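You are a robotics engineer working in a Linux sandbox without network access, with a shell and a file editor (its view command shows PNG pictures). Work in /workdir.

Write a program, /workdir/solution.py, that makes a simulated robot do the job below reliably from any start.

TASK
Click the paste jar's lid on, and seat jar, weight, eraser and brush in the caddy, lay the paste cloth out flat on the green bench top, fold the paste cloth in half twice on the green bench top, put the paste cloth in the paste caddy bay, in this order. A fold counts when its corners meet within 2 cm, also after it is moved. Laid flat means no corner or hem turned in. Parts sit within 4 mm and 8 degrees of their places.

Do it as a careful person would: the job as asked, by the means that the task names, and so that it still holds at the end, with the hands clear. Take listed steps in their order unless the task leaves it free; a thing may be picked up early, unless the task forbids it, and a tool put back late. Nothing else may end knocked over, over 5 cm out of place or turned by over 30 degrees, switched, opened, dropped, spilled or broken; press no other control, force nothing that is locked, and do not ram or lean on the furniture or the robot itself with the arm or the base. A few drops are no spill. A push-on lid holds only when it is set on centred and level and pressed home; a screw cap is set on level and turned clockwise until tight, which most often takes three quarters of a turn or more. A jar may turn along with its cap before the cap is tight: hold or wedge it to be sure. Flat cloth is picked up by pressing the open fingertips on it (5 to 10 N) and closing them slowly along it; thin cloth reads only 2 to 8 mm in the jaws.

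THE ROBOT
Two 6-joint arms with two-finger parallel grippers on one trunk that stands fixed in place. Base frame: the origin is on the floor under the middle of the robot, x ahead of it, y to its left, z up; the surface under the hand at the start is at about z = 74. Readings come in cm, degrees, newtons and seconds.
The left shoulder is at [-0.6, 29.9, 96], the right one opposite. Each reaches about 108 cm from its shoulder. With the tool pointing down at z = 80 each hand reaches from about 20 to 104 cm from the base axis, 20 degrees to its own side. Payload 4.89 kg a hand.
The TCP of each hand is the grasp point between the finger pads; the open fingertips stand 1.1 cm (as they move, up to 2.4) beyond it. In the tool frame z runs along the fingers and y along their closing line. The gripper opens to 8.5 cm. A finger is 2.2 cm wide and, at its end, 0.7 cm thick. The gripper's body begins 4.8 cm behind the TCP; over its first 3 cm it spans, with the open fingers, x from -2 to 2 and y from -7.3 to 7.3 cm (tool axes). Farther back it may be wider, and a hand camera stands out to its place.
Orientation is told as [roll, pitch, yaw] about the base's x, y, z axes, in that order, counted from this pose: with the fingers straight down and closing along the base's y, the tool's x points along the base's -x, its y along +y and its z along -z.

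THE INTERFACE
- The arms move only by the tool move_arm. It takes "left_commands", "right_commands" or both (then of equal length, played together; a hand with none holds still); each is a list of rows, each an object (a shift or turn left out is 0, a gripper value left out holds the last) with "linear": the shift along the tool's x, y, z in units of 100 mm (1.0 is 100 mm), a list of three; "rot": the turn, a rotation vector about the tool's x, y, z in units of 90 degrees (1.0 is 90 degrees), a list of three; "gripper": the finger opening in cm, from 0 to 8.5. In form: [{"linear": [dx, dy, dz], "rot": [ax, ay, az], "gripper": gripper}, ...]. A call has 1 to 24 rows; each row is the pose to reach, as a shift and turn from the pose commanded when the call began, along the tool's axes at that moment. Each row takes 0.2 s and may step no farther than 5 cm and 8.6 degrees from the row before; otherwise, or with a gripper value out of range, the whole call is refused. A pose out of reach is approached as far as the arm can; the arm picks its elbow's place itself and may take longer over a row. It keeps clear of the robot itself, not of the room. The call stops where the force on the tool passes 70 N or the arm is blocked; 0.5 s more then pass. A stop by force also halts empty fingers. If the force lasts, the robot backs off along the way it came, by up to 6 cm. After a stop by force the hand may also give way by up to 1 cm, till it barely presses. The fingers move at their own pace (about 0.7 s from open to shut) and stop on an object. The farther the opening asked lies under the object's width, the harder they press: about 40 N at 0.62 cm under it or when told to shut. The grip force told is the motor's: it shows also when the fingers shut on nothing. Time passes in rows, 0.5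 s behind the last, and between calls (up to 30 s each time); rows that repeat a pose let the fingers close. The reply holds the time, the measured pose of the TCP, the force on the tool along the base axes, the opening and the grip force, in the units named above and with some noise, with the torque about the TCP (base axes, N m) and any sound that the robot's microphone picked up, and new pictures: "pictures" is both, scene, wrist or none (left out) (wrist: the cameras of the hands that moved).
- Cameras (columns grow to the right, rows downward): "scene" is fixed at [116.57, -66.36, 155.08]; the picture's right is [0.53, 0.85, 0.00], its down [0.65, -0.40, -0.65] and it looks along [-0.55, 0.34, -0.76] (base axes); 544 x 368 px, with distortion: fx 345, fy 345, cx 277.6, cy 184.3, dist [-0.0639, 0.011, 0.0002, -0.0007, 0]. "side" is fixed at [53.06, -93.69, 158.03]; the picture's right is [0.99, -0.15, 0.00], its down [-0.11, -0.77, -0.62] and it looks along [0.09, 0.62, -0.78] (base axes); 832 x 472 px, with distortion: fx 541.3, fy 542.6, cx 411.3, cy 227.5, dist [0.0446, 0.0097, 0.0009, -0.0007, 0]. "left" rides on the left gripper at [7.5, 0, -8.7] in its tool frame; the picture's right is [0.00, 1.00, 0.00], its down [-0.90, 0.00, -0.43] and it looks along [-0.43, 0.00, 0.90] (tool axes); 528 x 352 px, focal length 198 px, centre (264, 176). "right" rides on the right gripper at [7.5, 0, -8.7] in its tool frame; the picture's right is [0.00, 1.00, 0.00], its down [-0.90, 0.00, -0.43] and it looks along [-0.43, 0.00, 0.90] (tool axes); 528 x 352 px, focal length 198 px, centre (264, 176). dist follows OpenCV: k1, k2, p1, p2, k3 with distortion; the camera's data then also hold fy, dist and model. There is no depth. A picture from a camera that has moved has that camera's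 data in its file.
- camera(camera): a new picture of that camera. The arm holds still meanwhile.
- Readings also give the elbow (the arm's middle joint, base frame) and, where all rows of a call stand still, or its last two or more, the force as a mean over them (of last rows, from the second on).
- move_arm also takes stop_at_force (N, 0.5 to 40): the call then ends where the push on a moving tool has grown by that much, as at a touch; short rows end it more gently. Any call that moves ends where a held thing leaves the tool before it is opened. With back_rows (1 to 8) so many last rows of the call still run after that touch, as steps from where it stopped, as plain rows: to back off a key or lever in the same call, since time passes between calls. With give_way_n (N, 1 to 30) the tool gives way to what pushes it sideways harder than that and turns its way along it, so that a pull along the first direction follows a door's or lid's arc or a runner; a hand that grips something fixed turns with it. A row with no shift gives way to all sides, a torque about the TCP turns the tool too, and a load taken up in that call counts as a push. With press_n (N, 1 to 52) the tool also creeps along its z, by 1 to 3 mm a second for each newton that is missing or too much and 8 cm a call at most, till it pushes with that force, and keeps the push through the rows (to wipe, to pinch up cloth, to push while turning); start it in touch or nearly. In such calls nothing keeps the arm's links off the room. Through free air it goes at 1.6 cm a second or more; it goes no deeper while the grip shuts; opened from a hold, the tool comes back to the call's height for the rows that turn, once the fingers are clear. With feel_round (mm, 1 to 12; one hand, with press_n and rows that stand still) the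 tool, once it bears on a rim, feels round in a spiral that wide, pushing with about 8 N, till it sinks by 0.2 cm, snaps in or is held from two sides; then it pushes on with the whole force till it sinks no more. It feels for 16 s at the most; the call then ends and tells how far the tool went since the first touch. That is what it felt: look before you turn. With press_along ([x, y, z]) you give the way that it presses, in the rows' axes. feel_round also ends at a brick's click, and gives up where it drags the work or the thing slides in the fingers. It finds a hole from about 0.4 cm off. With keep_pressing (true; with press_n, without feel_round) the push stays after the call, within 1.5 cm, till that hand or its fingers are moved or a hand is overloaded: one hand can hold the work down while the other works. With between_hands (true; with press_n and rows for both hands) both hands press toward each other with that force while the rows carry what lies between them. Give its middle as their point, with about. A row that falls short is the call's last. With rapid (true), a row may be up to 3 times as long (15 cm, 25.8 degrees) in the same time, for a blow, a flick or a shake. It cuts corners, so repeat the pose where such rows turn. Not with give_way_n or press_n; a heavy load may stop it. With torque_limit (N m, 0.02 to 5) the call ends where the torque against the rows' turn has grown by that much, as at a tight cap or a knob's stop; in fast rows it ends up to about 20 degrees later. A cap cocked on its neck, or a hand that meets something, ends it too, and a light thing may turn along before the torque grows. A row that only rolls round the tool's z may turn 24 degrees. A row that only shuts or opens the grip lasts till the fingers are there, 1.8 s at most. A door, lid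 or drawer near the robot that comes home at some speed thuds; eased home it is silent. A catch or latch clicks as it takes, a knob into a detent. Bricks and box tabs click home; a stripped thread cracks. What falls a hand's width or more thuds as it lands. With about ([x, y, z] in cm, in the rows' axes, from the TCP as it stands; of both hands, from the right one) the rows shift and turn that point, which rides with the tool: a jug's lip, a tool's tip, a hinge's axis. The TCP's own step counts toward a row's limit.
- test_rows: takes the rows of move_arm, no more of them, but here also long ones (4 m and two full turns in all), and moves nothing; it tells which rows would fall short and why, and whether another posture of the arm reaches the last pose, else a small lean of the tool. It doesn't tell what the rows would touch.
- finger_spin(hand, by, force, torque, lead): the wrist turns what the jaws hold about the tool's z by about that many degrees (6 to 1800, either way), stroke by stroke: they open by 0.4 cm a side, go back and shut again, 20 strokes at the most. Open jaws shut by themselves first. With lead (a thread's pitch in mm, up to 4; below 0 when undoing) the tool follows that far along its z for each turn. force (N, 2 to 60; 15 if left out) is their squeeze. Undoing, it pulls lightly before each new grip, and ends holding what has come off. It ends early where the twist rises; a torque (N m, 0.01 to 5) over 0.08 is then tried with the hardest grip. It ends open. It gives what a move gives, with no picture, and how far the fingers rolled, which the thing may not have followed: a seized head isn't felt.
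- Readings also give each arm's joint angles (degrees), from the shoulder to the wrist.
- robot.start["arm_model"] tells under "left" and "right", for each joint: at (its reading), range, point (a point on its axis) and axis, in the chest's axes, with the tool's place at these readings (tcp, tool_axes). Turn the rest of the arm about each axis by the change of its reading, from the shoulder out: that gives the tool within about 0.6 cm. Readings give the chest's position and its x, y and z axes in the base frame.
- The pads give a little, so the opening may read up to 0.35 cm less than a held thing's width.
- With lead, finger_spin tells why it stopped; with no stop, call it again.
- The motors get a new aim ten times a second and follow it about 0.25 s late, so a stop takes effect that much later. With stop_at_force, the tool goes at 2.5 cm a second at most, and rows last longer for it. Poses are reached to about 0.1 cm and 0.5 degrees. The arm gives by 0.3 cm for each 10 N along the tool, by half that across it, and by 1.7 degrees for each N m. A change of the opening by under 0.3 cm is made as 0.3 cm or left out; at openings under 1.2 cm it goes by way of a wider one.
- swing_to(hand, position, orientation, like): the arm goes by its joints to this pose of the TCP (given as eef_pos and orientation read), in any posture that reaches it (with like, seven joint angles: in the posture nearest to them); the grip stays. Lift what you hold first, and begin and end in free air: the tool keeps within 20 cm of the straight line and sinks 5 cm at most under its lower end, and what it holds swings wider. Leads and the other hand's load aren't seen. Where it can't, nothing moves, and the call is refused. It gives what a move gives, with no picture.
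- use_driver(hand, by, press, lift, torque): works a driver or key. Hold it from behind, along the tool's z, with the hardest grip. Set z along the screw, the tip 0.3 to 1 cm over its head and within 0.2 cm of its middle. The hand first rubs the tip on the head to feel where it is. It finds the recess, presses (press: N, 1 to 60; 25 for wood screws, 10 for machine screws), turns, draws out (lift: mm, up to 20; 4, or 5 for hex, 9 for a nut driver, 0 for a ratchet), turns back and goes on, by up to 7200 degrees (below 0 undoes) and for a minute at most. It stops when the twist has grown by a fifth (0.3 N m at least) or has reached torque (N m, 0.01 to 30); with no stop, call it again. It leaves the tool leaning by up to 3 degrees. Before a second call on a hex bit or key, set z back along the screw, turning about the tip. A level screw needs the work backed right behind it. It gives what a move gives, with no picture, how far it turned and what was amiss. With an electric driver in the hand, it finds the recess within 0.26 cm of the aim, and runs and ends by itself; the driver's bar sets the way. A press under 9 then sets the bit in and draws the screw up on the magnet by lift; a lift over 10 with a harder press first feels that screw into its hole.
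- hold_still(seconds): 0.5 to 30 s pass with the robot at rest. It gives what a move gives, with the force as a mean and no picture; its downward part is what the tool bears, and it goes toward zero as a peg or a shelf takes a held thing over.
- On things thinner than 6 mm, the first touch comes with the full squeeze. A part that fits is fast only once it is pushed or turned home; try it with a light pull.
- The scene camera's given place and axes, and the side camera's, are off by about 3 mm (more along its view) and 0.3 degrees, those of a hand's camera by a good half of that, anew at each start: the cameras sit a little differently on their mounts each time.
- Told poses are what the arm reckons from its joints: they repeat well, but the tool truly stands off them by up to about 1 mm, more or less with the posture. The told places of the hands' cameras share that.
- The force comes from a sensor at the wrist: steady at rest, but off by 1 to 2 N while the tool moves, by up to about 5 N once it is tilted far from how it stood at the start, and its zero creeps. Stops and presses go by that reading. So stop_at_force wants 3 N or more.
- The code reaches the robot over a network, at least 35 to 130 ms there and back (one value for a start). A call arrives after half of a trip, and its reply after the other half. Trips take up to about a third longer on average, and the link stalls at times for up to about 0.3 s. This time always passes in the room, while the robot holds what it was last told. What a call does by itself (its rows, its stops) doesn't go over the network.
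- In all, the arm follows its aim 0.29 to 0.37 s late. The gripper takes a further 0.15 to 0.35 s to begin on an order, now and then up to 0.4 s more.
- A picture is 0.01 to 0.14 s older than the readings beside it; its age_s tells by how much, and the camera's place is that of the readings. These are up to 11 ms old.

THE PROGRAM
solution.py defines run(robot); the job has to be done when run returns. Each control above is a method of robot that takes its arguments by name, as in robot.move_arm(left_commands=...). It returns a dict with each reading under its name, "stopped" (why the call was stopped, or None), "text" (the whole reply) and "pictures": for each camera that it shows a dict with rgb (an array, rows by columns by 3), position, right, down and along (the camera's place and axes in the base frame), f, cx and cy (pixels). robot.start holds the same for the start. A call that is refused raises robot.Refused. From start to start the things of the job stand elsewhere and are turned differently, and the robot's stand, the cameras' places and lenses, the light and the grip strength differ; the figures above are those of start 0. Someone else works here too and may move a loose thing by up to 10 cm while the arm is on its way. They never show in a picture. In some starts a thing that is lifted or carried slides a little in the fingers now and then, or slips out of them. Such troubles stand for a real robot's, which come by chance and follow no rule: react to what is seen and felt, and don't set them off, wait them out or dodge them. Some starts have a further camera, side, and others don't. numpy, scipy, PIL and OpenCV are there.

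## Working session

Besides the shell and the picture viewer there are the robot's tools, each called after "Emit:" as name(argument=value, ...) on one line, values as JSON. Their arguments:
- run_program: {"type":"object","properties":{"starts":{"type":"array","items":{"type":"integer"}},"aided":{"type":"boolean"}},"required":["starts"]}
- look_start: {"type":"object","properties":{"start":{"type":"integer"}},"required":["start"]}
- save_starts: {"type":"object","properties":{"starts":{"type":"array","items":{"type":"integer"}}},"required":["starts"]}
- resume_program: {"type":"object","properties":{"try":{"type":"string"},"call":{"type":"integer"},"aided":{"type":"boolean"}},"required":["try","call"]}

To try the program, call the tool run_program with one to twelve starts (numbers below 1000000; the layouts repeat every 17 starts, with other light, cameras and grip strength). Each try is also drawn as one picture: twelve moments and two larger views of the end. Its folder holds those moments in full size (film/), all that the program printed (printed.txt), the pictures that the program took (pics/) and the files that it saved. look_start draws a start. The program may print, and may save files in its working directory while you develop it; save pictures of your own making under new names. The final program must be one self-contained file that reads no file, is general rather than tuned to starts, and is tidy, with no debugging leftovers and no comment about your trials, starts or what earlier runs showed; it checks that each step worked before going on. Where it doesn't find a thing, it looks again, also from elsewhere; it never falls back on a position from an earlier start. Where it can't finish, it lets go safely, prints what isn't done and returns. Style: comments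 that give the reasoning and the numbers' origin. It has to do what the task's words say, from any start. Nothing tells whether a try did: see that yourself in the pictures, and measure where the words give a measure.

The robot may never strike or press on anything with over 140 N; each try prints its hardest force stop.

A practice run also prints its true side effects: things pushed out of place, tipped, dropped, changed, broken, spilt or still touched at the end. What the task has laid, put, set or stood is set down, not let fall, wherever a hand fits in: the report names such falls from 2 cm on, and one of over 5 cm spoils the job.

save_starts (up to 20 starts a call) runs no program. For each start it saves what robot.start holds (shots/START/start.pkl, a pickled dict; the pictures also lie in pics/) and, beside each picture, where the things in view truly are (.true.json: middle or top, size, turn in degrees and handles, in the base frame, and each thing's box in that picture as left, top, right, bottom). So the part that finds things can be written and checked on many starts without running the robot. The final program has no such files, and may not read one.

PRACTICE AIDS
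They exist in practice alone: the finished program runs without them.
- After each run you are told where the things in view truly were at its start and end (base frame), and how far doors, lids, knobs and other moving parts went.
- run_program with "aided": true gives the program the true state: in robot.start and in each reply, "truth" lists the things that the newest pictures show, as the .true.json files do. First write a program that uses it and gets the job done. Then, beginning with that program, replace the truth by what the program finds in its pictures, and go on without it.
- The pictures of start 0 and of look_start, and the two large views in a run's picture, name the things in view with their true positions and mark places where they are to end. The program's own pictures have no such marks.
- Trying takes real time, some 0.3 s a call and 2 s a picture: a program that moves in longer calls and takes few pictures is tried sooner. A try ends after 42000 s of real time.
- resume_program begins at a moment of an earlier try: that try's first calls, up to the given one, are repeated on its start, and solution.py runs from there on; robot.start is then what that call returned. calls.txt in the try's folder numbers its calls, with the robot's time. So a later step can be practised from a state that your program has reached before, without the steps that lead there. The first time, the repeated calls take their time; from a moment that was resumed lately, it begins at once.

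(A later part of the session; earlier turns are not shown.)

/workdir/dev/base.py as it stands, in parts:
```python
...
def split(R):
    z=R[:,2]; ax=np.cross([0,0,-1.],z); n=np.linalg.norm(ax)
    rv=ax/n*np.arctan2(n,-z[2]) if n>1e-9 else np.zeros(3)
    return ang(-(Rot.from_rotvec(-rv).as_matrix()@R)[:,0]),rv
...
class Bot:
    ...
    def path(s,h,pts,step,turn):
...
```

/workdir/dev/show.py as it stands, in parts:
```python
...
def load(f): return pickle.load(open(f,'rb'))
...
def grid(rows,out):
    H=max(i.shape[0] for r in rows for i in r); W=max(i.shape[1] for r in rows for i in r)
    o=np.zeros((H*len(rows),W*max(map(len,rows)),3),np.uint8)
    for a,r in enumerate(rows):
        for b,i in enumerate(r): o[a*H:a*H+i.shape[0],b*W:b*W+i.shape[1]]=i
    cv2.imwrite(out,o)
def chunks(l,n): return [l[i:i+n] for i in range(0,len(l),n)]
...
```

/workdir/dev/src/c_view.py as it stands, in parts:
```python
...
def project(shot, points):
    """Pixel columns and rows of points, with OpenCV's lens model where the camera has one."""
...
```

```bash
cd /workdir; for s in 0 4 5 8 12 13 9 1 2 3 10 11; do echo "== $s"; cut -c1-200 runs/019_start$s/log.txt | grep -v '^SET\|^press\|^moved\|sank and' | head -40; done
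```

```text
== 0
laid #78 [[16.4 -23.4 0.7] [22.0 -38.0 0.2] [14.8 -49.0 0.3] [1.7 -35.0 0.1]] 0.68 3.3
pinch t 170.5 left [  4.7 -33.1  77.7] -47 [ 8. -9.] F [-1.1, -0.3, -0.4] w 0.29
pinch t 170.5 right [ 18.5 -47.6  77.9] -46 [-0.  0.] F [0.1, 0.6, -0.1] w 0.32
pinched #85 [[15.7 -24.4 0.6] [21.0 -39.3 0.2] [16.4 -47.2 1.0] [3.5 -33.7 0.1]] 0.57 3.3
hang #88 [[4.2 -20.5 3.0] [22.8 -15.4 4.7] [21.5 -20.5 22.6] [2.6 -20.0 21.8]] 0.1 25.0
  STOP 180.4 stopped in row 5 (left hand): the arm was blocked (arm near the other arm); the commanded pose is no
ABORT stopped in row 5 (left hand): the arm was blocked (arm near the other arm)
== 4
laid #78 [[18.8 -22.4 0.7] [20.8 -38.1 0.2] [17.2 -52.4 0.4] [2.5 -32.4 0.2]] 0.73 3.4
pinch t 169.2 left [  6.2 -31.2  77.8] -54 [ 5. -7.] F [0.8, -0.9, -0.3] w 0.26
pinch t 169.2 right [ 19.4 -49.6  77.8] -54 [0. 0.] F [-0.2, -0.6, -0.4] w 0.29
pinched #85 [[14.9 -23.1 0.7] [19.1 -38.6 0.2] [18.9 -51.2 0.3] [3.5 -32.3 1.1]] 0.61 3.4
hang #88 [[-0.1 -16.4 4.7] [24.2 -20.0 3.0] [25.8 -19.9 21.7] [1.3 -22.3 23.1]] 0.16 24.8
down #91 [[-0.4 -26.7 0.1] [24.6 -25.1 0.1] [25.4 -45.9 0.1] [1.5 -48.3 0.9]] 0.87 2.7
RELAID 2.3 #98 [[-0.6 -27.2 0.1] [24.5 -25.3 0.1] [25.5 -44.6 0.1] [2.4 -51.4 0.1]] 0.92 2.3
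pinch t 206.2 left [  0.9 -31.   77.5] 6 [0. 0.] F [-0.3, -1.1, -0.7] w 0.29
pinch t 206.2 right [ 23.4 -28.8  77.9] 6 [ 0. -0.] F [0.2, -0.5, -0.1] w 0.32
pinched #105 [[-0.4 -28.1 0.1] [25.1 -28.0 0.2] [26.5 -47.0 1.1] [2.1 -49.9 0.1]] 0.83 3.4
  SHORT 209.6 left hand out of reach, approached as far as the arm can: row 7 (row 7: the arm would meet the other arm; short by 1.6 cm and 2.0 degrees)
ABORT the left hand could not get where it was needed
== 5
laid #79 [[16.4 -23.7 0.8] [22.2 -38.6 0.2] [15.2 -49.5 0.4] [2.0 -35.9 0.1]] 0.68 3.4
pinch t 180.4 left [  5.  -33.8  77.7] -46 [ 10. -10.] F [-0.2, -0.3, -0.3] w 0.27
pinch t 180.4 right [ 18.7 -48.3  77.8] -46 [-0.  0.] F [0.4, -0.3, 0.2] w 0.27
pinched #86 [[15.2 -24.3 0.8] [21.4 -39.1 0.2] [16.5 -48.3 1.0] [3.6 -34.3 0.1]] 0.61 3.4
hang #89 [[2.9 -18.3 3.0] [20.4 -14.4 3.9] [21.8 -21.0 22.6] [2.6 -20.5 22.0]] 0.13 24.8
  SHORT 191.8 left hand out of reach, approached as far as the arm can: row 4 (row 4: the arm would meet the other arm; short by 0.5 cm and 0.0 degrees)
ABORT the left hand could not get where it was needed
== 8
laid #78 [[19.6 -24.8 0.6] [21.1 -37.9 0.4] [13.5 -40.2 0.2] [3.7 -35.0 0.1]] 0.59 4.3
pinch t 171.2 left [  6.9 -33.3  77.7] -49 [  9. -10.] F [-0.2, -0.4, -1.5] w 0.29
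pinch t 171.2 right [ 17.2 -45.   78. ] -49 [0. 0.] F [0.2, 0.4, 0.1] w 0.32
pinched #85 [[18.4 -25.7 0.5] [19.8 -39.0 0.3] [14.3 -42.2 4.8] [5.6 -33.8 0.1]] 0.5 4.8
hang #88 [[7.7 -17.9 3.1] [22.4 -14.5 5.0] [16.5 -18.7 25.9] [4.9 -20.0 21.8]] 0.12 25.9
down #91 [[7.7 -25.4 0.1] [20.5 -26.3 0.6] [16.7 -45.4 4.1] [4.9 -46.6 0.1]] 0.62 4.1
RELAID 5.4 #98 [[6.5 -26.5 0.1] [19.3 -26.9 0.6] [14.7 -48.1 1.7] [5.4 -50.7 0.1]] 0.67 2.7
pinch t 207.7 left [  7.3 -30.2  77.7] -1 [10. -0.] F [1.0, -0.9, -0.2] w 0.29
pinch t 207.7 right [ 25.1 -30.4  77.9] 0 [ 0. -0.] F [0.4, -0.2, -0.6] w 0.4
pinched #105 [[6.5 -27.3 0.1] [19.9 -27.2 0.8] [14.7 -46.8 1.2] [5.1 -49.4 0.1]] 0.63 3.1
hang #108 [[3.6 -52.0 21.9] [16.9 -51.4 22.6] [14.6 -60.5 4.1] [2.2 -60.3 6.3]] 0.15 25.7
  SHORT 212.1 right hand out of reach, approached as far as the arm can: row 1 (row 1: the arm would meet the other arm; short by 0.8 cm and 0.0 degrees)
ABORT the left hand could not get where it was needed
== 12
laid #76 [[19.4 -24.8 0.6] [20.9 -37.9 0.2] [13.0 -39.3 0.2] [3.4 -35.0 0.1]] 0.59 4.4
pinch t 143.1 left [  6.2 -33.3  77.8] -50 [ 13. -15.] F [1.0, -0.1, -0.7] w 0.24
pinch t 143.1 right [ 15.6 -44.6  77.9] -50 [-0. -0.] F [0.0, 0.2, -0.4] w 0.32
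pinched #83 [[17.7 -25.1 0.6] [19.6 -38.4 0.2] [12.8 -39.9 3.5] [5.1 -33.8 0.1]] 0.51 4.4
hang #86 [[7.1 -19.6 3.0] [24.5 -15.4 4.0] [15.4 -18.4 25.7] [5.5 -20.3 21.9]] 0.13 25.8
  SHORT 153.7 left hand out of reach, approached as far as the arm can: row 5 (row 5: the arm would meet the other arm; short by 0.5 cm and 1.0 degrees)
ABORT the left hand could not get where it was needed
== 13
laid #76 [[19.3 -24.8 0.6] [20.0 -37.1 0.2] [20.6 -53.8 0.2] [3.8 -35.4 0.1]] 0.69 3.0
pinch t 150.1 left [  7.2 -33.4  77.7] -48 [ 8. -9.] F [0.2, 0.5, -0.8] w 0.29
pinch t 150.1 right [ 22.5 -50.3  77.8] -48 [-0.  0.] F [0.2, -0.1, -0.3] w 0.25
pinched #83 [[18.6 -25.2 0.5] [19.5 -37.8 0.3] [22.4 -52.1 0.3] [5.8 -33.8 0.1]] 0.59 3.5
hang #86 [[3.5 -17.7 3.0] [26.7 -18.3 5.1] [25.8 -20.4 21.7] [1.0 -19.9 21.8]] 0.14 24.7
down #89 [[3.1 -25.1 0.1] [28.1 -26.9 0.1] [26.1 -46.7 0.2] [1.5 -46.8 0.1]] 0.8 3.3
RELAID 3.3 #96 [[3.1 -25.7 0.1] [28.3 -27.5 0.1] [25.5 -49.3 0.1] [1.9 -49.9 0.1]] 0.85 3.2
pinch t 189.0 left [  4.4 -28.8  77.6] -4 [ 2. -0.] F [0.1, 0.5, -0.1] w 0.29
pinch t 189.0 right [ 26.9 -30.5  77.8] -4 [0. 0.] F [-0.3, 0.1, 0.0] w 0.25
pinched #103 [[2.7 -28.5 0.3] [28.0 -29.4 0.1] [25.6 -49.7 0.6] [1.5 -49.1 0.1]] 0.8 2.9
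  SHORT 192.9 left hand out of reach, approached as far as the arm can: row 7 (row 7: the arm would meet the other arm; short by 1.2 cm and 1.0 degrees)
hang #106 [[1.0 -53.2 21.7] [25.7 -53.8 21.8] [24.6 -52.9 3.0] [-0.5 -52.9 3.7]] 0.13 25.5
  STOP 193.9 stopped in row 2 (left hand): the arm was blocked (arm near the other arm); the commanded pose is no
ABORT stopped in row 2 (left hand): the arm was blocked (arm near the other arm)
== 9
laid #78 [[20.0 -19.4 0.1] [20.7 -37.6 0.2] [14.9 -49.2 0.5] [1.5 -35.6 0.1]] 0.77 3.0
pinch t 163.6 left [  4.6 -33.8  77.8] -46 [ 6. -6.] F [0.3, 0.5, 0.2] w 0.29
pinch t 163.6 right [ 18.  -47.8  77.8] -46 [-0.  0.] F [-0.1, 0.2, -0.2] w 0.4
pinched #85 [[18.4 -19.8 0.1] [19.6 -38.1 0.2] [16.0 -47.8 0.7] [3.2 -34.1 0.1]] 0.66 3.0
hang #88 [[3.9 -18.1 2.7] [24.2 -15.4 3.5] [21.7 -20.8 22.5] [2.9 -20.3 21.9]] 0.1 25.0
down #91 [[3.2 -25.1 0.1] [28.1 -26.3 1.4] [21.7 -46.8 0.4] [3.2 -46.7 0.1]] 0.77 3.1
  SHORT 181.0 left hand out of reach, approached as far as the arm can: row 1 (row 1: the arm would meet the other arm; short by 2.6 cm and 0.0 degrees)
ABORT the left hand could not get where it was needed
== 1
laid #15 [[21.6 -48.5 1.0] [22.6 -60.9 0.2] [21.3 -76.8 0.4] [5.7 -58.8 0.1]] 0.63 4.1
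pinch t 56.5 left [  9.2 -57.5  77.6] -49 [ 0. -0.] F [0.0, 0.1, -1.0] w 0.27
pinch t 56.5 right [ 23.2 -73.5  77.7] -49 [0. 0.] F [0.4, -0.2, -0.9] w 0.27
pinched #22 [[19.9 -48.6 0.9] [21.6 -60.9 0.2] [23.3 -75.2 0.1] [7.3 -57.4 0.1]] 0.57 3.6
hang #25 [[1.6 -43.6 3.1] [24.9 -45.8 3.2] [25.6 -44.2 21.9] [1.7 -44.0 21.7]] 0.15 24.9
down #28 [[1.4 -49.0 0.1] [26.5 -49.2 0.1] [25.6 -70.7 0.1] [1.6 -70.7 0.1]] 0.89 2.7
RELAID 0.8 #35 [[1.1 -49.6 0.1] [26.2 -49.2 0.1] [25.6 -73.9 0.2] [1.3 -73.9 0.1]] 0.96 1.2
pinch t 95.5 left [  2.6 -52.8  77.7] 0 [ 2. -0.] F [0.4, 0.1, 0.2] w 0.24
pinch t 95.5 right [ 25.3 -52.8  77.7] 0 [-0. -0.] F [0.2, -0.4, -0.5] w 0.31
pinched #42 [[0.9 -52.6 0.5] [26.3 -51.9 0.1] [26.3 -71.8 0.2] [0.8 -71.3 0.1]] 0.79 3.3
hang #45 [[0.4 -44.5 22.4] [25.9 -44.3 21.8] [25.3 -45.7 4.3] [0.4 -46.9 4.4]] 0.15 25.2
lower corners [[0.0, -50.9], [25.8, -50.9]]
half #49 [[0.5 -62.8 7.5] [25.7 -62.4 6.8] [25.5 -50.6 0.1] [0.1 -50.9 0.1]] 0.53 10.3
down #51 [[-0.2 -55.4 0.6] [25.3 -54.5 0.2] [25.4 -50.5 0.1] [0.1 -50.2 0.1]] 0.47 3.3
FOLD1 #58 [[-0.1 -53.6 0.3] [24.3 -51.9 0.3] [25.1 -50.1 0.1] [-0.1 -50.1 0.1]] 0.51 2.9
strip [ 22. -50.] [ -2.4 -50.2]
edge t 140.2 right [ -2.8 -52.2  75.5] 90 [60.  0.] F [-2.7, -2.3, -1.2] w 1.29
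arc #70 [[16.0 -52.7 6.5] [21.9 -51.9 0.3] [22.7 -50.2 0.1] [15.9 -52.6 4.8]] 0.3 6.5
arcend #72 [[20.9 -52.7 4.0] [24.0 -51.9 0.5] [25.1 -50.9 0.1] [20.8 -52.5 2.3]] 0.26 4.1
FOLD2 #76 2.9 [ 23.8 -51.9] [[-0.1 -1.0 1.2] [0.2 0.0 0.4] [1.3 0.9 0.1] [-1.5 0.1 2.0]] 0.27
stack [ -2.2 -50.4]
OVER #83 2.6 [ -1.8 -51.2] [[0.9 0.2 0.5] [-0.0 0.2 0.0] [-0.8 1.0 -0.9] [-0.0 -1.5 1.2]] 0.26
edge t 182.6 left [ -2.8 -52.4  75.8] -90 [61.  0.] F [-1.0, 0.2, 9.8] w 0.41
HANG #91 2.0 [36.8  4.8] [[0.2 0.1 18.8] [-0.0 0.1 19.6] [-0.1 0.9 19.9] [-0.0 -1.1 20.5]] 0.11
DOWN #93 2.0 [26.4  4.8] [[0.7 0.1 2.7] [0.1 0.1 3.3] [-0.2 0.9 3.5] [-0.6 -1.1 4.2]] 0.25
BAY #97 2.4 [25.   4.8] [[1.1 0.0 1.4] [-0.0 0.1 1.2] [-1.0 1.0 0.9] [-0.0 -1.2 2.0]] 0.27
== 2
laid #15 [[20.5 -48.7 0.7] [22.9 -61.2 0.2] [20.9 -77.0 0.4] [5.0 -59.0 0.2]] 0.65 4.2
pinch t 54.9 left [  8.6 -57.6  77.6] -49 [0. 0.] F [-0.2, 0.3, -0.2] w 0.28
pinch t 54.9 right [ 22.6 -73.7  77.7] -49 [ 0. -0.] F [0.7, 0.8, -1.0] w 0.28
pinched #22 [[18.4 -49.2 0.6] [21.4 -61.7 0.2] [22.8 -75.9 0.7] [5.7 -58.4 0.1]] 0.58 3.7
hang #25 [[3.4 -41.4 4.6] [18.1 -36.8 8.2] [26.2 -44.6 22.6] [2.2 -43.7 20.0]] 0.17 25.0
down #28 [[3.0 -50.3 0.1] [21.3 -51.8 2.5] [26.0 -70.6 0.4] [2.2 -66.5 0.1]] 0.67 3.3
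RELAID 4.1 #35 [[3.0 -50.3 0.1] [21.8 -51.8 3.1] [25.9 -73.9 0.4] [2.3 -66.0 0.1]] 0.74 3.4
pinch t 92.5 left [  3.9 -53.7  78. ] -2 [12. -1.] F [-0.4, 0.6, -0.1] w 0.32
pinch t 92.5 right [ 22.1 -54.2  77.7] -2 [-0.  0.] F [1.1, -0.2, -0.4] w 0.32
pinched #42 [[2.6 -52.1 1.1] [21.6 -54.0 1.2] [26.0 -72.8 0.1] [2.3 -65.1 0.1]] 0.69 3.1
hang #45 [[3.3 -76.9 22.7] [21.8 -78.2 23.2] [24.5 -79.5 4.8] [0.9 -79.6 7.3]] 0.15 25.5
down #48 [[2.9 -51.0 1.1] [21.8 -52.4 1.1] [26.9 -71.3 0.3] [4.0 -65.7 0.1]] 0.73 2.8
RELAID 4.5 #55 [[2.7 -48.6 0.1] [21.0 -50.7 1.1] [26.7 -71.1 0.4] [4.1 -65.4 0.1]] 0.78 2.4
pinch t 132.6 left [  4.  -64.8  77.8] -8 [ 2. -0.] F [0.4, 0.1, -0.4] w 0.24
pinch t 132.6 right [ 25.9 -67.8  77.7] -8 [-0.  0.] F [-0.8, 0.6, -0.3] w 0.32
pinched #62 [[2.7 -48.5 0.1] [23.2 -51.3 1.1] [27.6 -68.3 0.2] [5.5 -64.5 0.3]] 0.71 3.2
hang #65 [[-0.7 -43.8 6.1] [21.5 -43.6 7.2] [26.2 -43.8 22.5] [1.6 -43.3 19.1]] 0.1 25.3
down #68 [[-1.1 -52.2 0.1] [21.6 -52.7 1.1] [26.3 -69.7 0.1] [1.2 -67.2 0.1]] 0.75 3.0
RELAID 4.3 #75 [[-0.7 -53.0 0.1] [21.9 -53.2 1.1] [26.4 -73.6 0.1] [2.2 -68.3 0.1]] 0.79 2.3
pinch t 170.0 left [  0.8 -56.4  78. ] 4 [6. 0.] F [0.3, 0.9, -0.1] w 0.24
pinch t 170.0 right [ 21.5 -54.9  77.7] 4 [-0.  0.] F [-0.4, -0.2, -1.0] w 0.28
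pinched #82 [[-1.2 -53.7 0.4] [22.0 -54.8 1.3] [26.4 -72.8 0.1] [1.9 -68.3 0.4]] 0.72 3.5
hang #85 [[1.4 -42.5 20.7] [24.4 -44.4 23.2] [28.0 -46.8 4.8] [2.8 -45.4 4.1]] 0.16 25.5
lower corners [[3.2, -48.5], [28.6, -48.5]]
half #89 [[1.4 -61.0 5.6] [24.5 -62.8 8.3] [28.0 -49.8 1.4] [3.1 -49.0 0.5]] 0.55 10.5
down #91 [[3.6 -53.3 0.3] [26.8 -52.9 1.3] [27.9 -47.5 1.2] [3.4 -50.7 0.5]] 0.44 3.6
FOLD1 #98 [[3.9 -52.9 0.3] [26.3 -50.1 2.0] [27.7 -46.9 0.9] [3.6 -50.8 0.4]] 0.47 3.2
strip [ 22.  -48.7] [ -1.4 -48.9]
edge t 213.4 right [ -2.8 -50.9  75.7] 90 [60.  0.] F [-3.9, -1.4, 3.0] w 0.24
arc #110 [[16.1 -50.5 5.5] [20.3 -51.7 1.3] [23.1 -49.3 0.1] [16.1 -48.5 5.7]] 0.29 5.8
arcend #112 [[21.9 -50.7 3.4] [24.2 -52.6 1.1] [27.4 -50.9 0.1] [21.9 -48.7 3.7]] 0.26 3.7
FOLD2 #116 3.7 [ 25.4 -51.1] [[-0.4 -0.2 1.8] [-1.3 -1.4 0.6] [2.0 0.2 0.1] [-0.2 1.4 1.0]] 0.27
stack [ -2.8 -53.8]
OVER #124 3.6 [ -1.  -54.3] [[0.7 0.5 1.3] [1.6 0.7 0.5] [-2.0 0.6 0.0] [-0.4 -1.6 0.1]] 0.28
edge t 261.1 left [ -2.9 -53.9  75.8] -90 [60.  0.] F [-2.3, 0.4, 6.2] w 0.2
HANG #132 23.0 [ 34.1 -15.4] [[-9.6 -9.5 2.5] [6.7 2.7 2.3] [2.4 10.1 23.9] [0.4 -3.4 3.8]] 0.35
DOWN #134 30.3 [ 31.9 -11.8] [[-6.3 -13.7 2.4] [8.6 1.8 2.9] [-5.3 16.6 4.2] [2.9 -4.6 4.2]] 0.49
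BAY #138 31.7 [ 32.4 -11.5] [[-6.8 -14.0 2.4] [8.0 1.5 2.9] [-3.6 17.5 3.6] [2.4 -4.9 4.2]] 0.49
== 3
laid #15 [[18.4 -47.3 0.7] [22.5 -60.7 0.2] [20.8 -77.5 0.5] [3.7 -59.1 0.1]] 0.73 4.0
pinch t 52.3 left [  6.8 -58.2  77.7] -46 [0. 0.] F [-0.1, -0.4, -0.2] w 0.27
pinch t 52.3 right [ 22.9 -74.7  77.6] -46 [0. 0.] F [-0.5, 0.0, -0.1] w 0.23
pinched #22 [[16.7 -48.0 0.6] [21.4 -61.3 0.2] [22.5 -76.0 0.1] [4.8 -57.9 0.1]] 0.65 3.0
hang #25 [[2.0 -40.8 3.0] [24.4 -41.7 3.5] [25.8 -44.1 22.0] [0.5 -44.2 21.9]] 0.12 24.9
down #28 [[0.9 -49.0 0.1] [25.4 -49.2 1.6] [25.7 -70.7 0.1] [0.4 -70.7 0.1]] 0.85 2.8
RELAID 0.2 #35 [[0.9 -49.0 0.1] [25.5 -49.2 1.3] [25.7 -73.8 0.4] [0.3 -73.3 0.1]] 0.98 1.3
pinch t 90.0 left [  1.9 -52.2  77.7] 0 [0. 0.] F [-0.2, -0.1, 0.5] w 0.27
pinch t 90.0 right [ 25.2 -52.2  77.6] 0 [ 0. -0.] F [0.1, -0.5, -1.0] w 0.23
pinched #42 [[0.9 -50.9 0.1] [25.9 -50.7 0.6] [26.2 -72.4 0.4] [0.6 -72.5 0.1]] 0.88 2.7
hang #45 [[0.9 -43.9 21.7] [26.0 -43.2 22.5] [26.4 -45.0 2.5] [0.9 -45.7 2.5]] 0.13 25.1
lower corners [[0.8, -46.7], [26.2, -46.7]]
half #49 [[0.9 -62.5 6.7] [25.8 -61.7 7.3] [26.3 -46.8 0.1] [0.8 -46.6 0.1]] 0.69 9.9
down #51 [[0.9 -50.2 0.3] [25.6 -50.0 0.6] [26.1 -46.5 0.1] [0.8 -46.2 0.1]] 0.52 3.0
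FOLD1 #58 [[1.2 -48.1 0.3] [25.4 -47.4 1.0] [26.1 -46.1 0.1] [0.8 -46.3 0.1]] 0.53 2.4
strip [ 22.6 -46.1] [ -2.4 -46.1]
edge t 134.7 right [ -2.8 -47.5  75.8] 90 [61. -0.] F [2.5, 0.3, 3.6] w 0.27
arc #70 [[16.6 -47.1 4.3] [22.9 -47.8 1.0] [23.9 -46.6 0.1] [16.6 -46.3 5.1]] 0.31 5.1
arcend #72 [[21.5 -47.1 2.2] [23.0 -47.8 1.1] [23.9 -46.6 0.1] [21.5 -46.3 3.1]] 0.27 3.7
FOLD2 #76 1.5 [ 23.3 -46.9] [[-0.2 -0.1 0.8] [-0.1 -0.8 0.7] [0.6 0.3 0.1] [-0.2 0.7 1.0]] 0.27
stack [ -2.4 -46.6]
OVER #83 1.9 [ -1.1 -46.3] [[-0.2 -0.4 0.6] [0.7 -0.1 0.7] [0.4 0.9 0.1] [-0.9 -0.4 0.6]] 0.27
edge t 176.3 left [ -2.8 -48.   75.8] -90 [60.  0.] F [3.2, 3.9, 5.0] w 0.36
HANG #91 1.3 [36.9  5.1] [[0.0 -0.5 19.1] [0.1 -0.0 18.4] [-0.2 0.9 18.6] [0.0 -0.4 20.1]] 0.13
DOWN #93 1.5 [26.7  5. ] [[0.2 -0.4 2.7] [0.7 -0.0 2.0] [-0.5 0.8 2.1] [-0.5 -0.4 3.6]] 0.21
BAY #97 1.8 [25.9  5.3] [[0.3 -0.3 1.3] [0.9 -0.1 1.3] [-0.8 0.5 0.9] [-0.4 -0.1 1.4]] 0.23
== 10
laid #15 [[19.1 -46.0 0.4] [20.3 -59.6 0.9] [20.5 -77.7 0.4] [3.6 -58.9 0.1]] 0.72 3.1
pinch t 52.3 left [  6.9 -58.   77.8] -46 [ 0. -0.] F [0.7, -0.5, -0.4] w 0.23
pinch t 52.3 right [ 22.6 -74.3  77.8] -46 [ 0. -0.] F [0.2, -0.2, -1.1] w 0.29
pinched #22 [[19.1 -46.0 0.4] [19.4 -60.4 0.3] [21.2 -75.9 0.4] [5.0 -57.5 0.1]] 0.62 3.1
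hang #25 [[1.9 -43.7 3.2] [26.6 -43.2 4.4] [24.5 -45.5 22.3] [1.0 -43.8 21.6]] 0.12 25.2
down #28 [[2.2 -49.0 0.6] [27.4 -50.4 0.2] [24.6 -71.6 0.1] [1.0 -68.5 0.1]] 0.82 2.9
RELAID 1.9 #35 [[2.3 -49.2 0.6] [27.4 -50.6 0.2] [24.7 -75.1 0.3] [1.1 -68.0 0.2]] 0.87 1.8
pinch t 94.1 left [  3.5 -52.9  77.7] -3 [0. 0.] F [-0.2, 0.1, 0.0] w 0.29
pinch t 94.1 right [ 25.8 -54.2  77.6] -3 [ 0. -0.] F [1.1, -0.3, -0.1] w 0.29
pinched #42 [[2.4 -49.9 0.3] [27.3 -53.0 0.1] [25.3 -73.7 0.2] [1.3 -65.9 0.2]] 0.78 2.8
hang #45 [[1.5 -76.7 21.1] [26.1 -77.6 21.9] [24.3 -77.1 2.6] [-1.1 -77.4 5.5]] 0.13 25.3
down #48 [[0.9 -54.7 0.1] [25.9 -51.4 0.1] [24.7 -73.4 0.6] [-0.9 -71.6 0.1]] 0.83 3.0
RELAID 4.1 #55 [[1.3 -55.4 0.1] [25.5 -48.3 0.1] [24.6 -73.4 0.6] [-1.0 -71.4 0.1]] 0.86 2.5
  STOP 132.9 stopped in row 1 (right hand): the held thing left the tool; the commanded pose is now the measured 
ABORT stopped in row 1 (right hand): the held thing left the tool
== 11
laid #15 [[19.0 -47.3 0.7] [23.1 -61.4 0.2] [18.5 -73.4 0.8] [4.7 -59.7 0.1]] 0.64 4.3
pinch t 54.0 left [  8.1 -57.9  77.5] -45 [0. 0.] F [0.6, 0.2, -0.5] w 0.29
pinch t 54.0 right [ 22.1 -71.8  77.8] -45 [0. 0.] F [1.3, 0.1, 0.6] w 0.25
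pinched #22 [[17.5 -47.8 0.7] [22.6 -61.7 0.2] [20.1 -71.0 0.3] [6.3 -57.9 0.1]] 0.56 4.2
hang #25 [[2.5 -41.6 4.1] [24.2 -37.0 4.5] [21.0 -44.0 22.3] [3.2 -43.5 21.8]] 0.19 25.7
down #28 [[2.5 -49.3 0.1] [25.9 -49.9 3.8] [20.9 -69.8 0.3] [3.1 -68.3 0.1]] 0.8 3.8
RELAID 2.5 #35 [[2.6 -49.3 0.1] [26.7 -49.9 3.0] [21.0 -73.5 0.4] [3.9 -69.6 0.1]] 0.86 3.0
pinch t 91.5 left [  4.  -52.6  77.8] -7 [ 6. -1.] F [0.2, -0.4, -0.2] w 0.29
pinch t 91.5 right [ 24.1 -54.9  77.9] -6 [ 0. -0.] F [1.1, 0.1, -0.3] w 0.32
pinched #42 [[2.2 -51.9 0.5] [27.4 -52.4 0.5] [23.0 -71.0 0.4] [5.2 -69.8 0.1]] 0.73 3.1
  SHORT 95.9 left hand out of reach, approached as far as the arm can: row 7 (row 7: the arm would meet the other arm; short by 1.9 cm and 2.0 degrees)
ABORT the left hand could not get where it was needed
```

```bash
cd /workdir && python3 - <<'E'
import sys; sys.path.insert(0,'dev'); from show import *
ims=[]
for s in (2,3,1,10,11,4,13,8):
    d='runs/019_start%d'%s
    for f in sorted(glob.glob(d+'/p*.pkl')):
        t=f.split('_')[-1][:-4]
        if t in('laid','relaid','fold1') or (t=='fold2' and s in(1,3)): ims.append(tv(f,half=17,res=7))
grid(chunks(ims,6),'dev/m1.png')
E
```

```text
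(no output)
```

View /workdir/dev/m1.png

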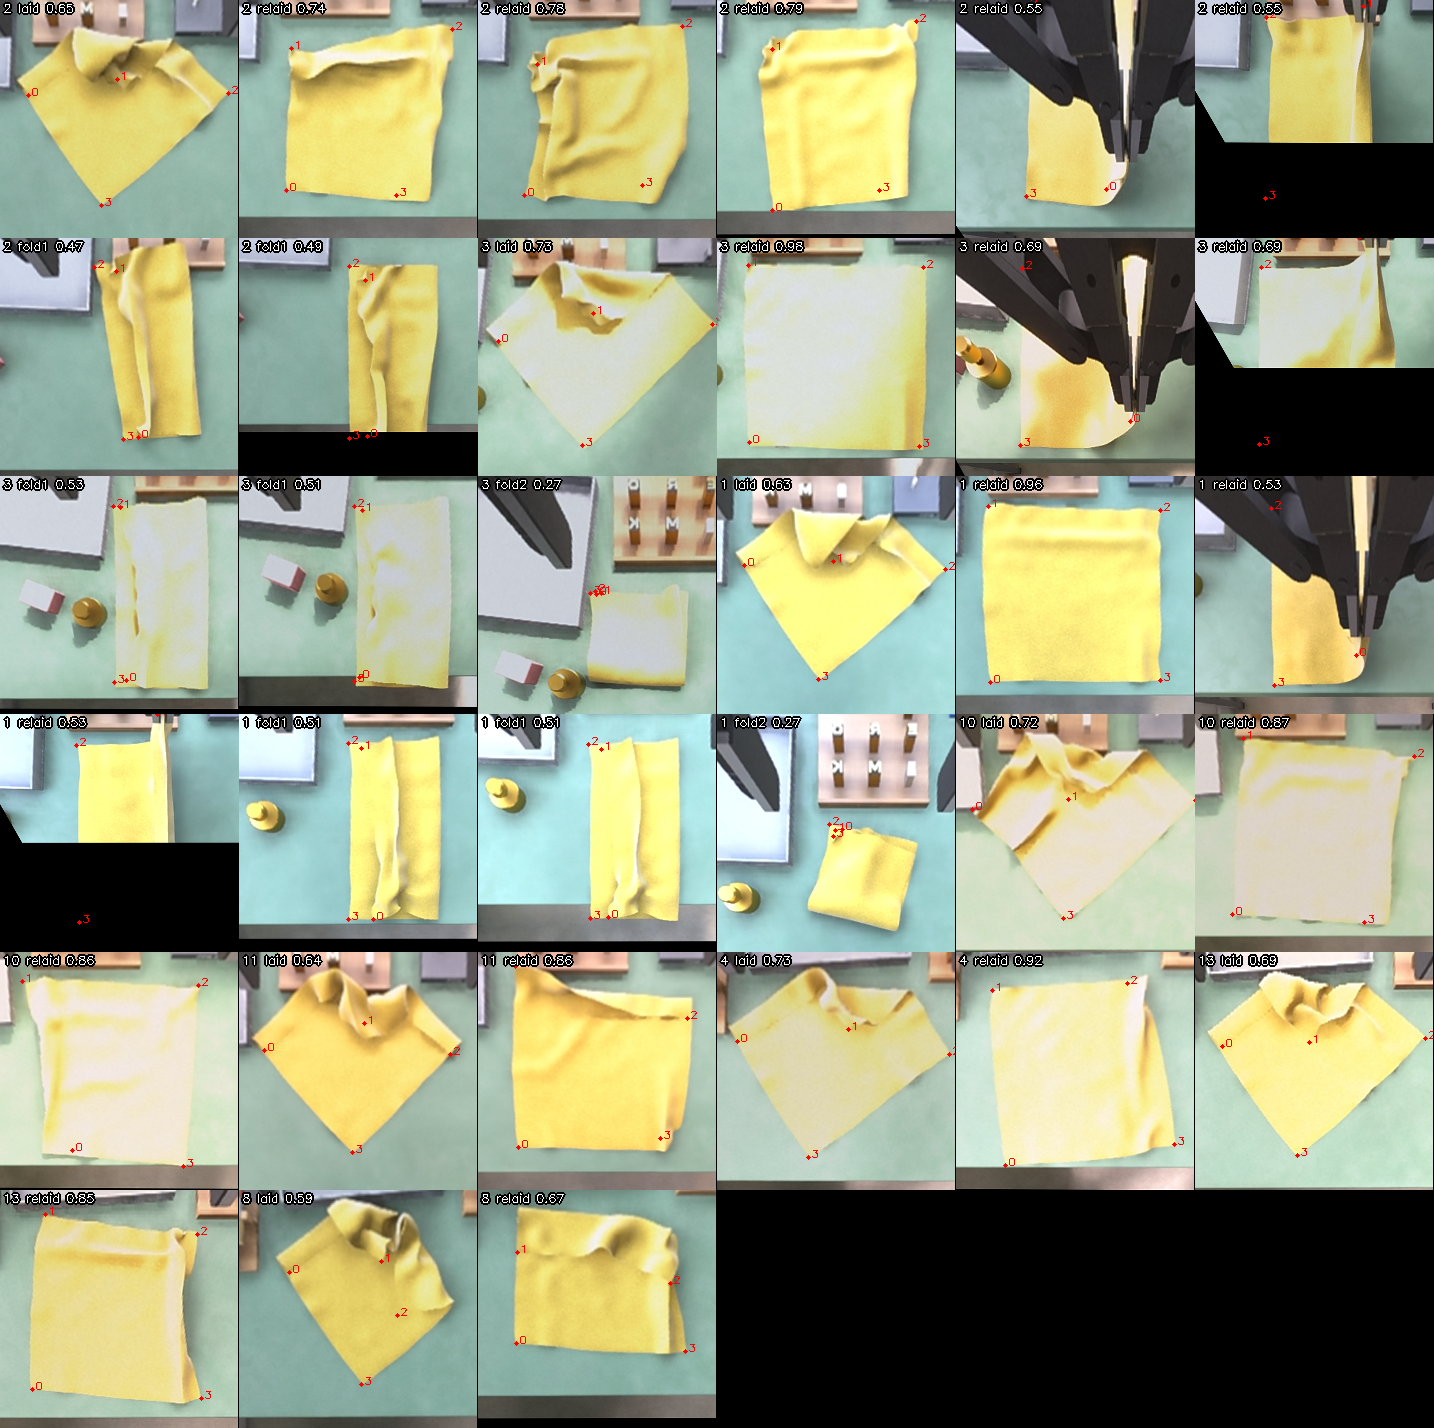

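```bash
cd /workdir && python3 - <<'E'
import sys; sys.path.insert(0,'dev'); from show import *
ims=[]
for s in (1,3,2,10):
    d='runs/019_start%d'%s
    for f in sorted(glob.glob(d+'/p*.pkl')):
        t=f.split('_')[-1][:-4]; p=load(f)
        if t in('pinched','down') or (p['hand'] and p['hand'][0]=='left' and t=='relaid'):
            h,(q,R),w=p['hand']; c=project(p,q+2.4*R[:,2]).astype(int); im=p['rgb'][:,:,::-1]
            im=cv2.resize(im[c[1]-50:c[1]+50,c[0]-75:c[0]+75][::-1,::-1],(270,180),interpolation=cv2.INTER_CUBIC).copy()
            cv2.putText(im,'%d %s %s'%(s,t,h),(3,170),0,.45,(255,0,0),1); ims.append(im)
grid(chunks(ims,5),'dev/m1.png')
E
```

```text
(no output)
```

View /workdir/dev/m1.png

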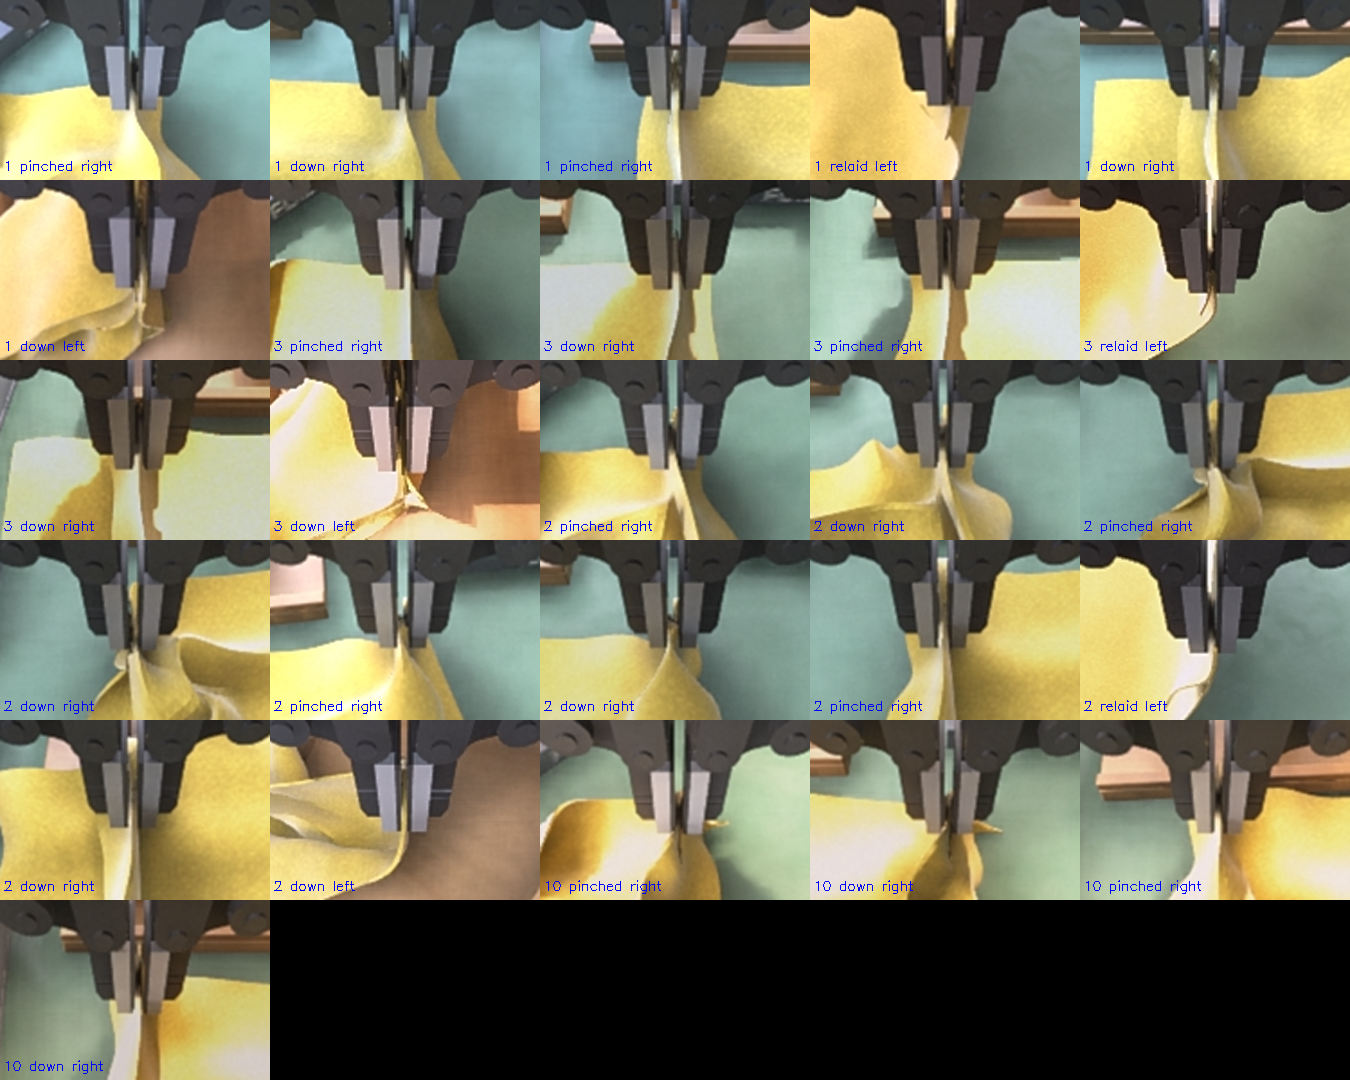

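```bash
cd /workdir && python3 - <<'E'
import sys; sys.path.insert(0,'dev'); from show import *
ims=[]
for s,tags in ((3,('hang','edge','arc','arcend')),(1,('hang','arc'))):
    d='runs/019_start%d'%s
    for t in tags:
        f=sorted(glob.glob(d+'/p*_%s.pkl'%t)); f=[x for x in f if load(x)['hand']][-1 if t=='hang' else 0]; p=load(f)
        im=p['rgb'][:,:,::-1]; im=cv2.resize(im[70:330,114:414][::-1,::-1],None,fx=1.7,fy=1.7,interpolation=cv2.INTER_CUBIC).copy()
        cv2.putText(im,'%d %s'%(s,t),(3,20),0,.6,(255,0,0),1); ims.append(im)
grid(chunks(ims,3),'dev/m1.png')
E
```

```text
(no output)
```

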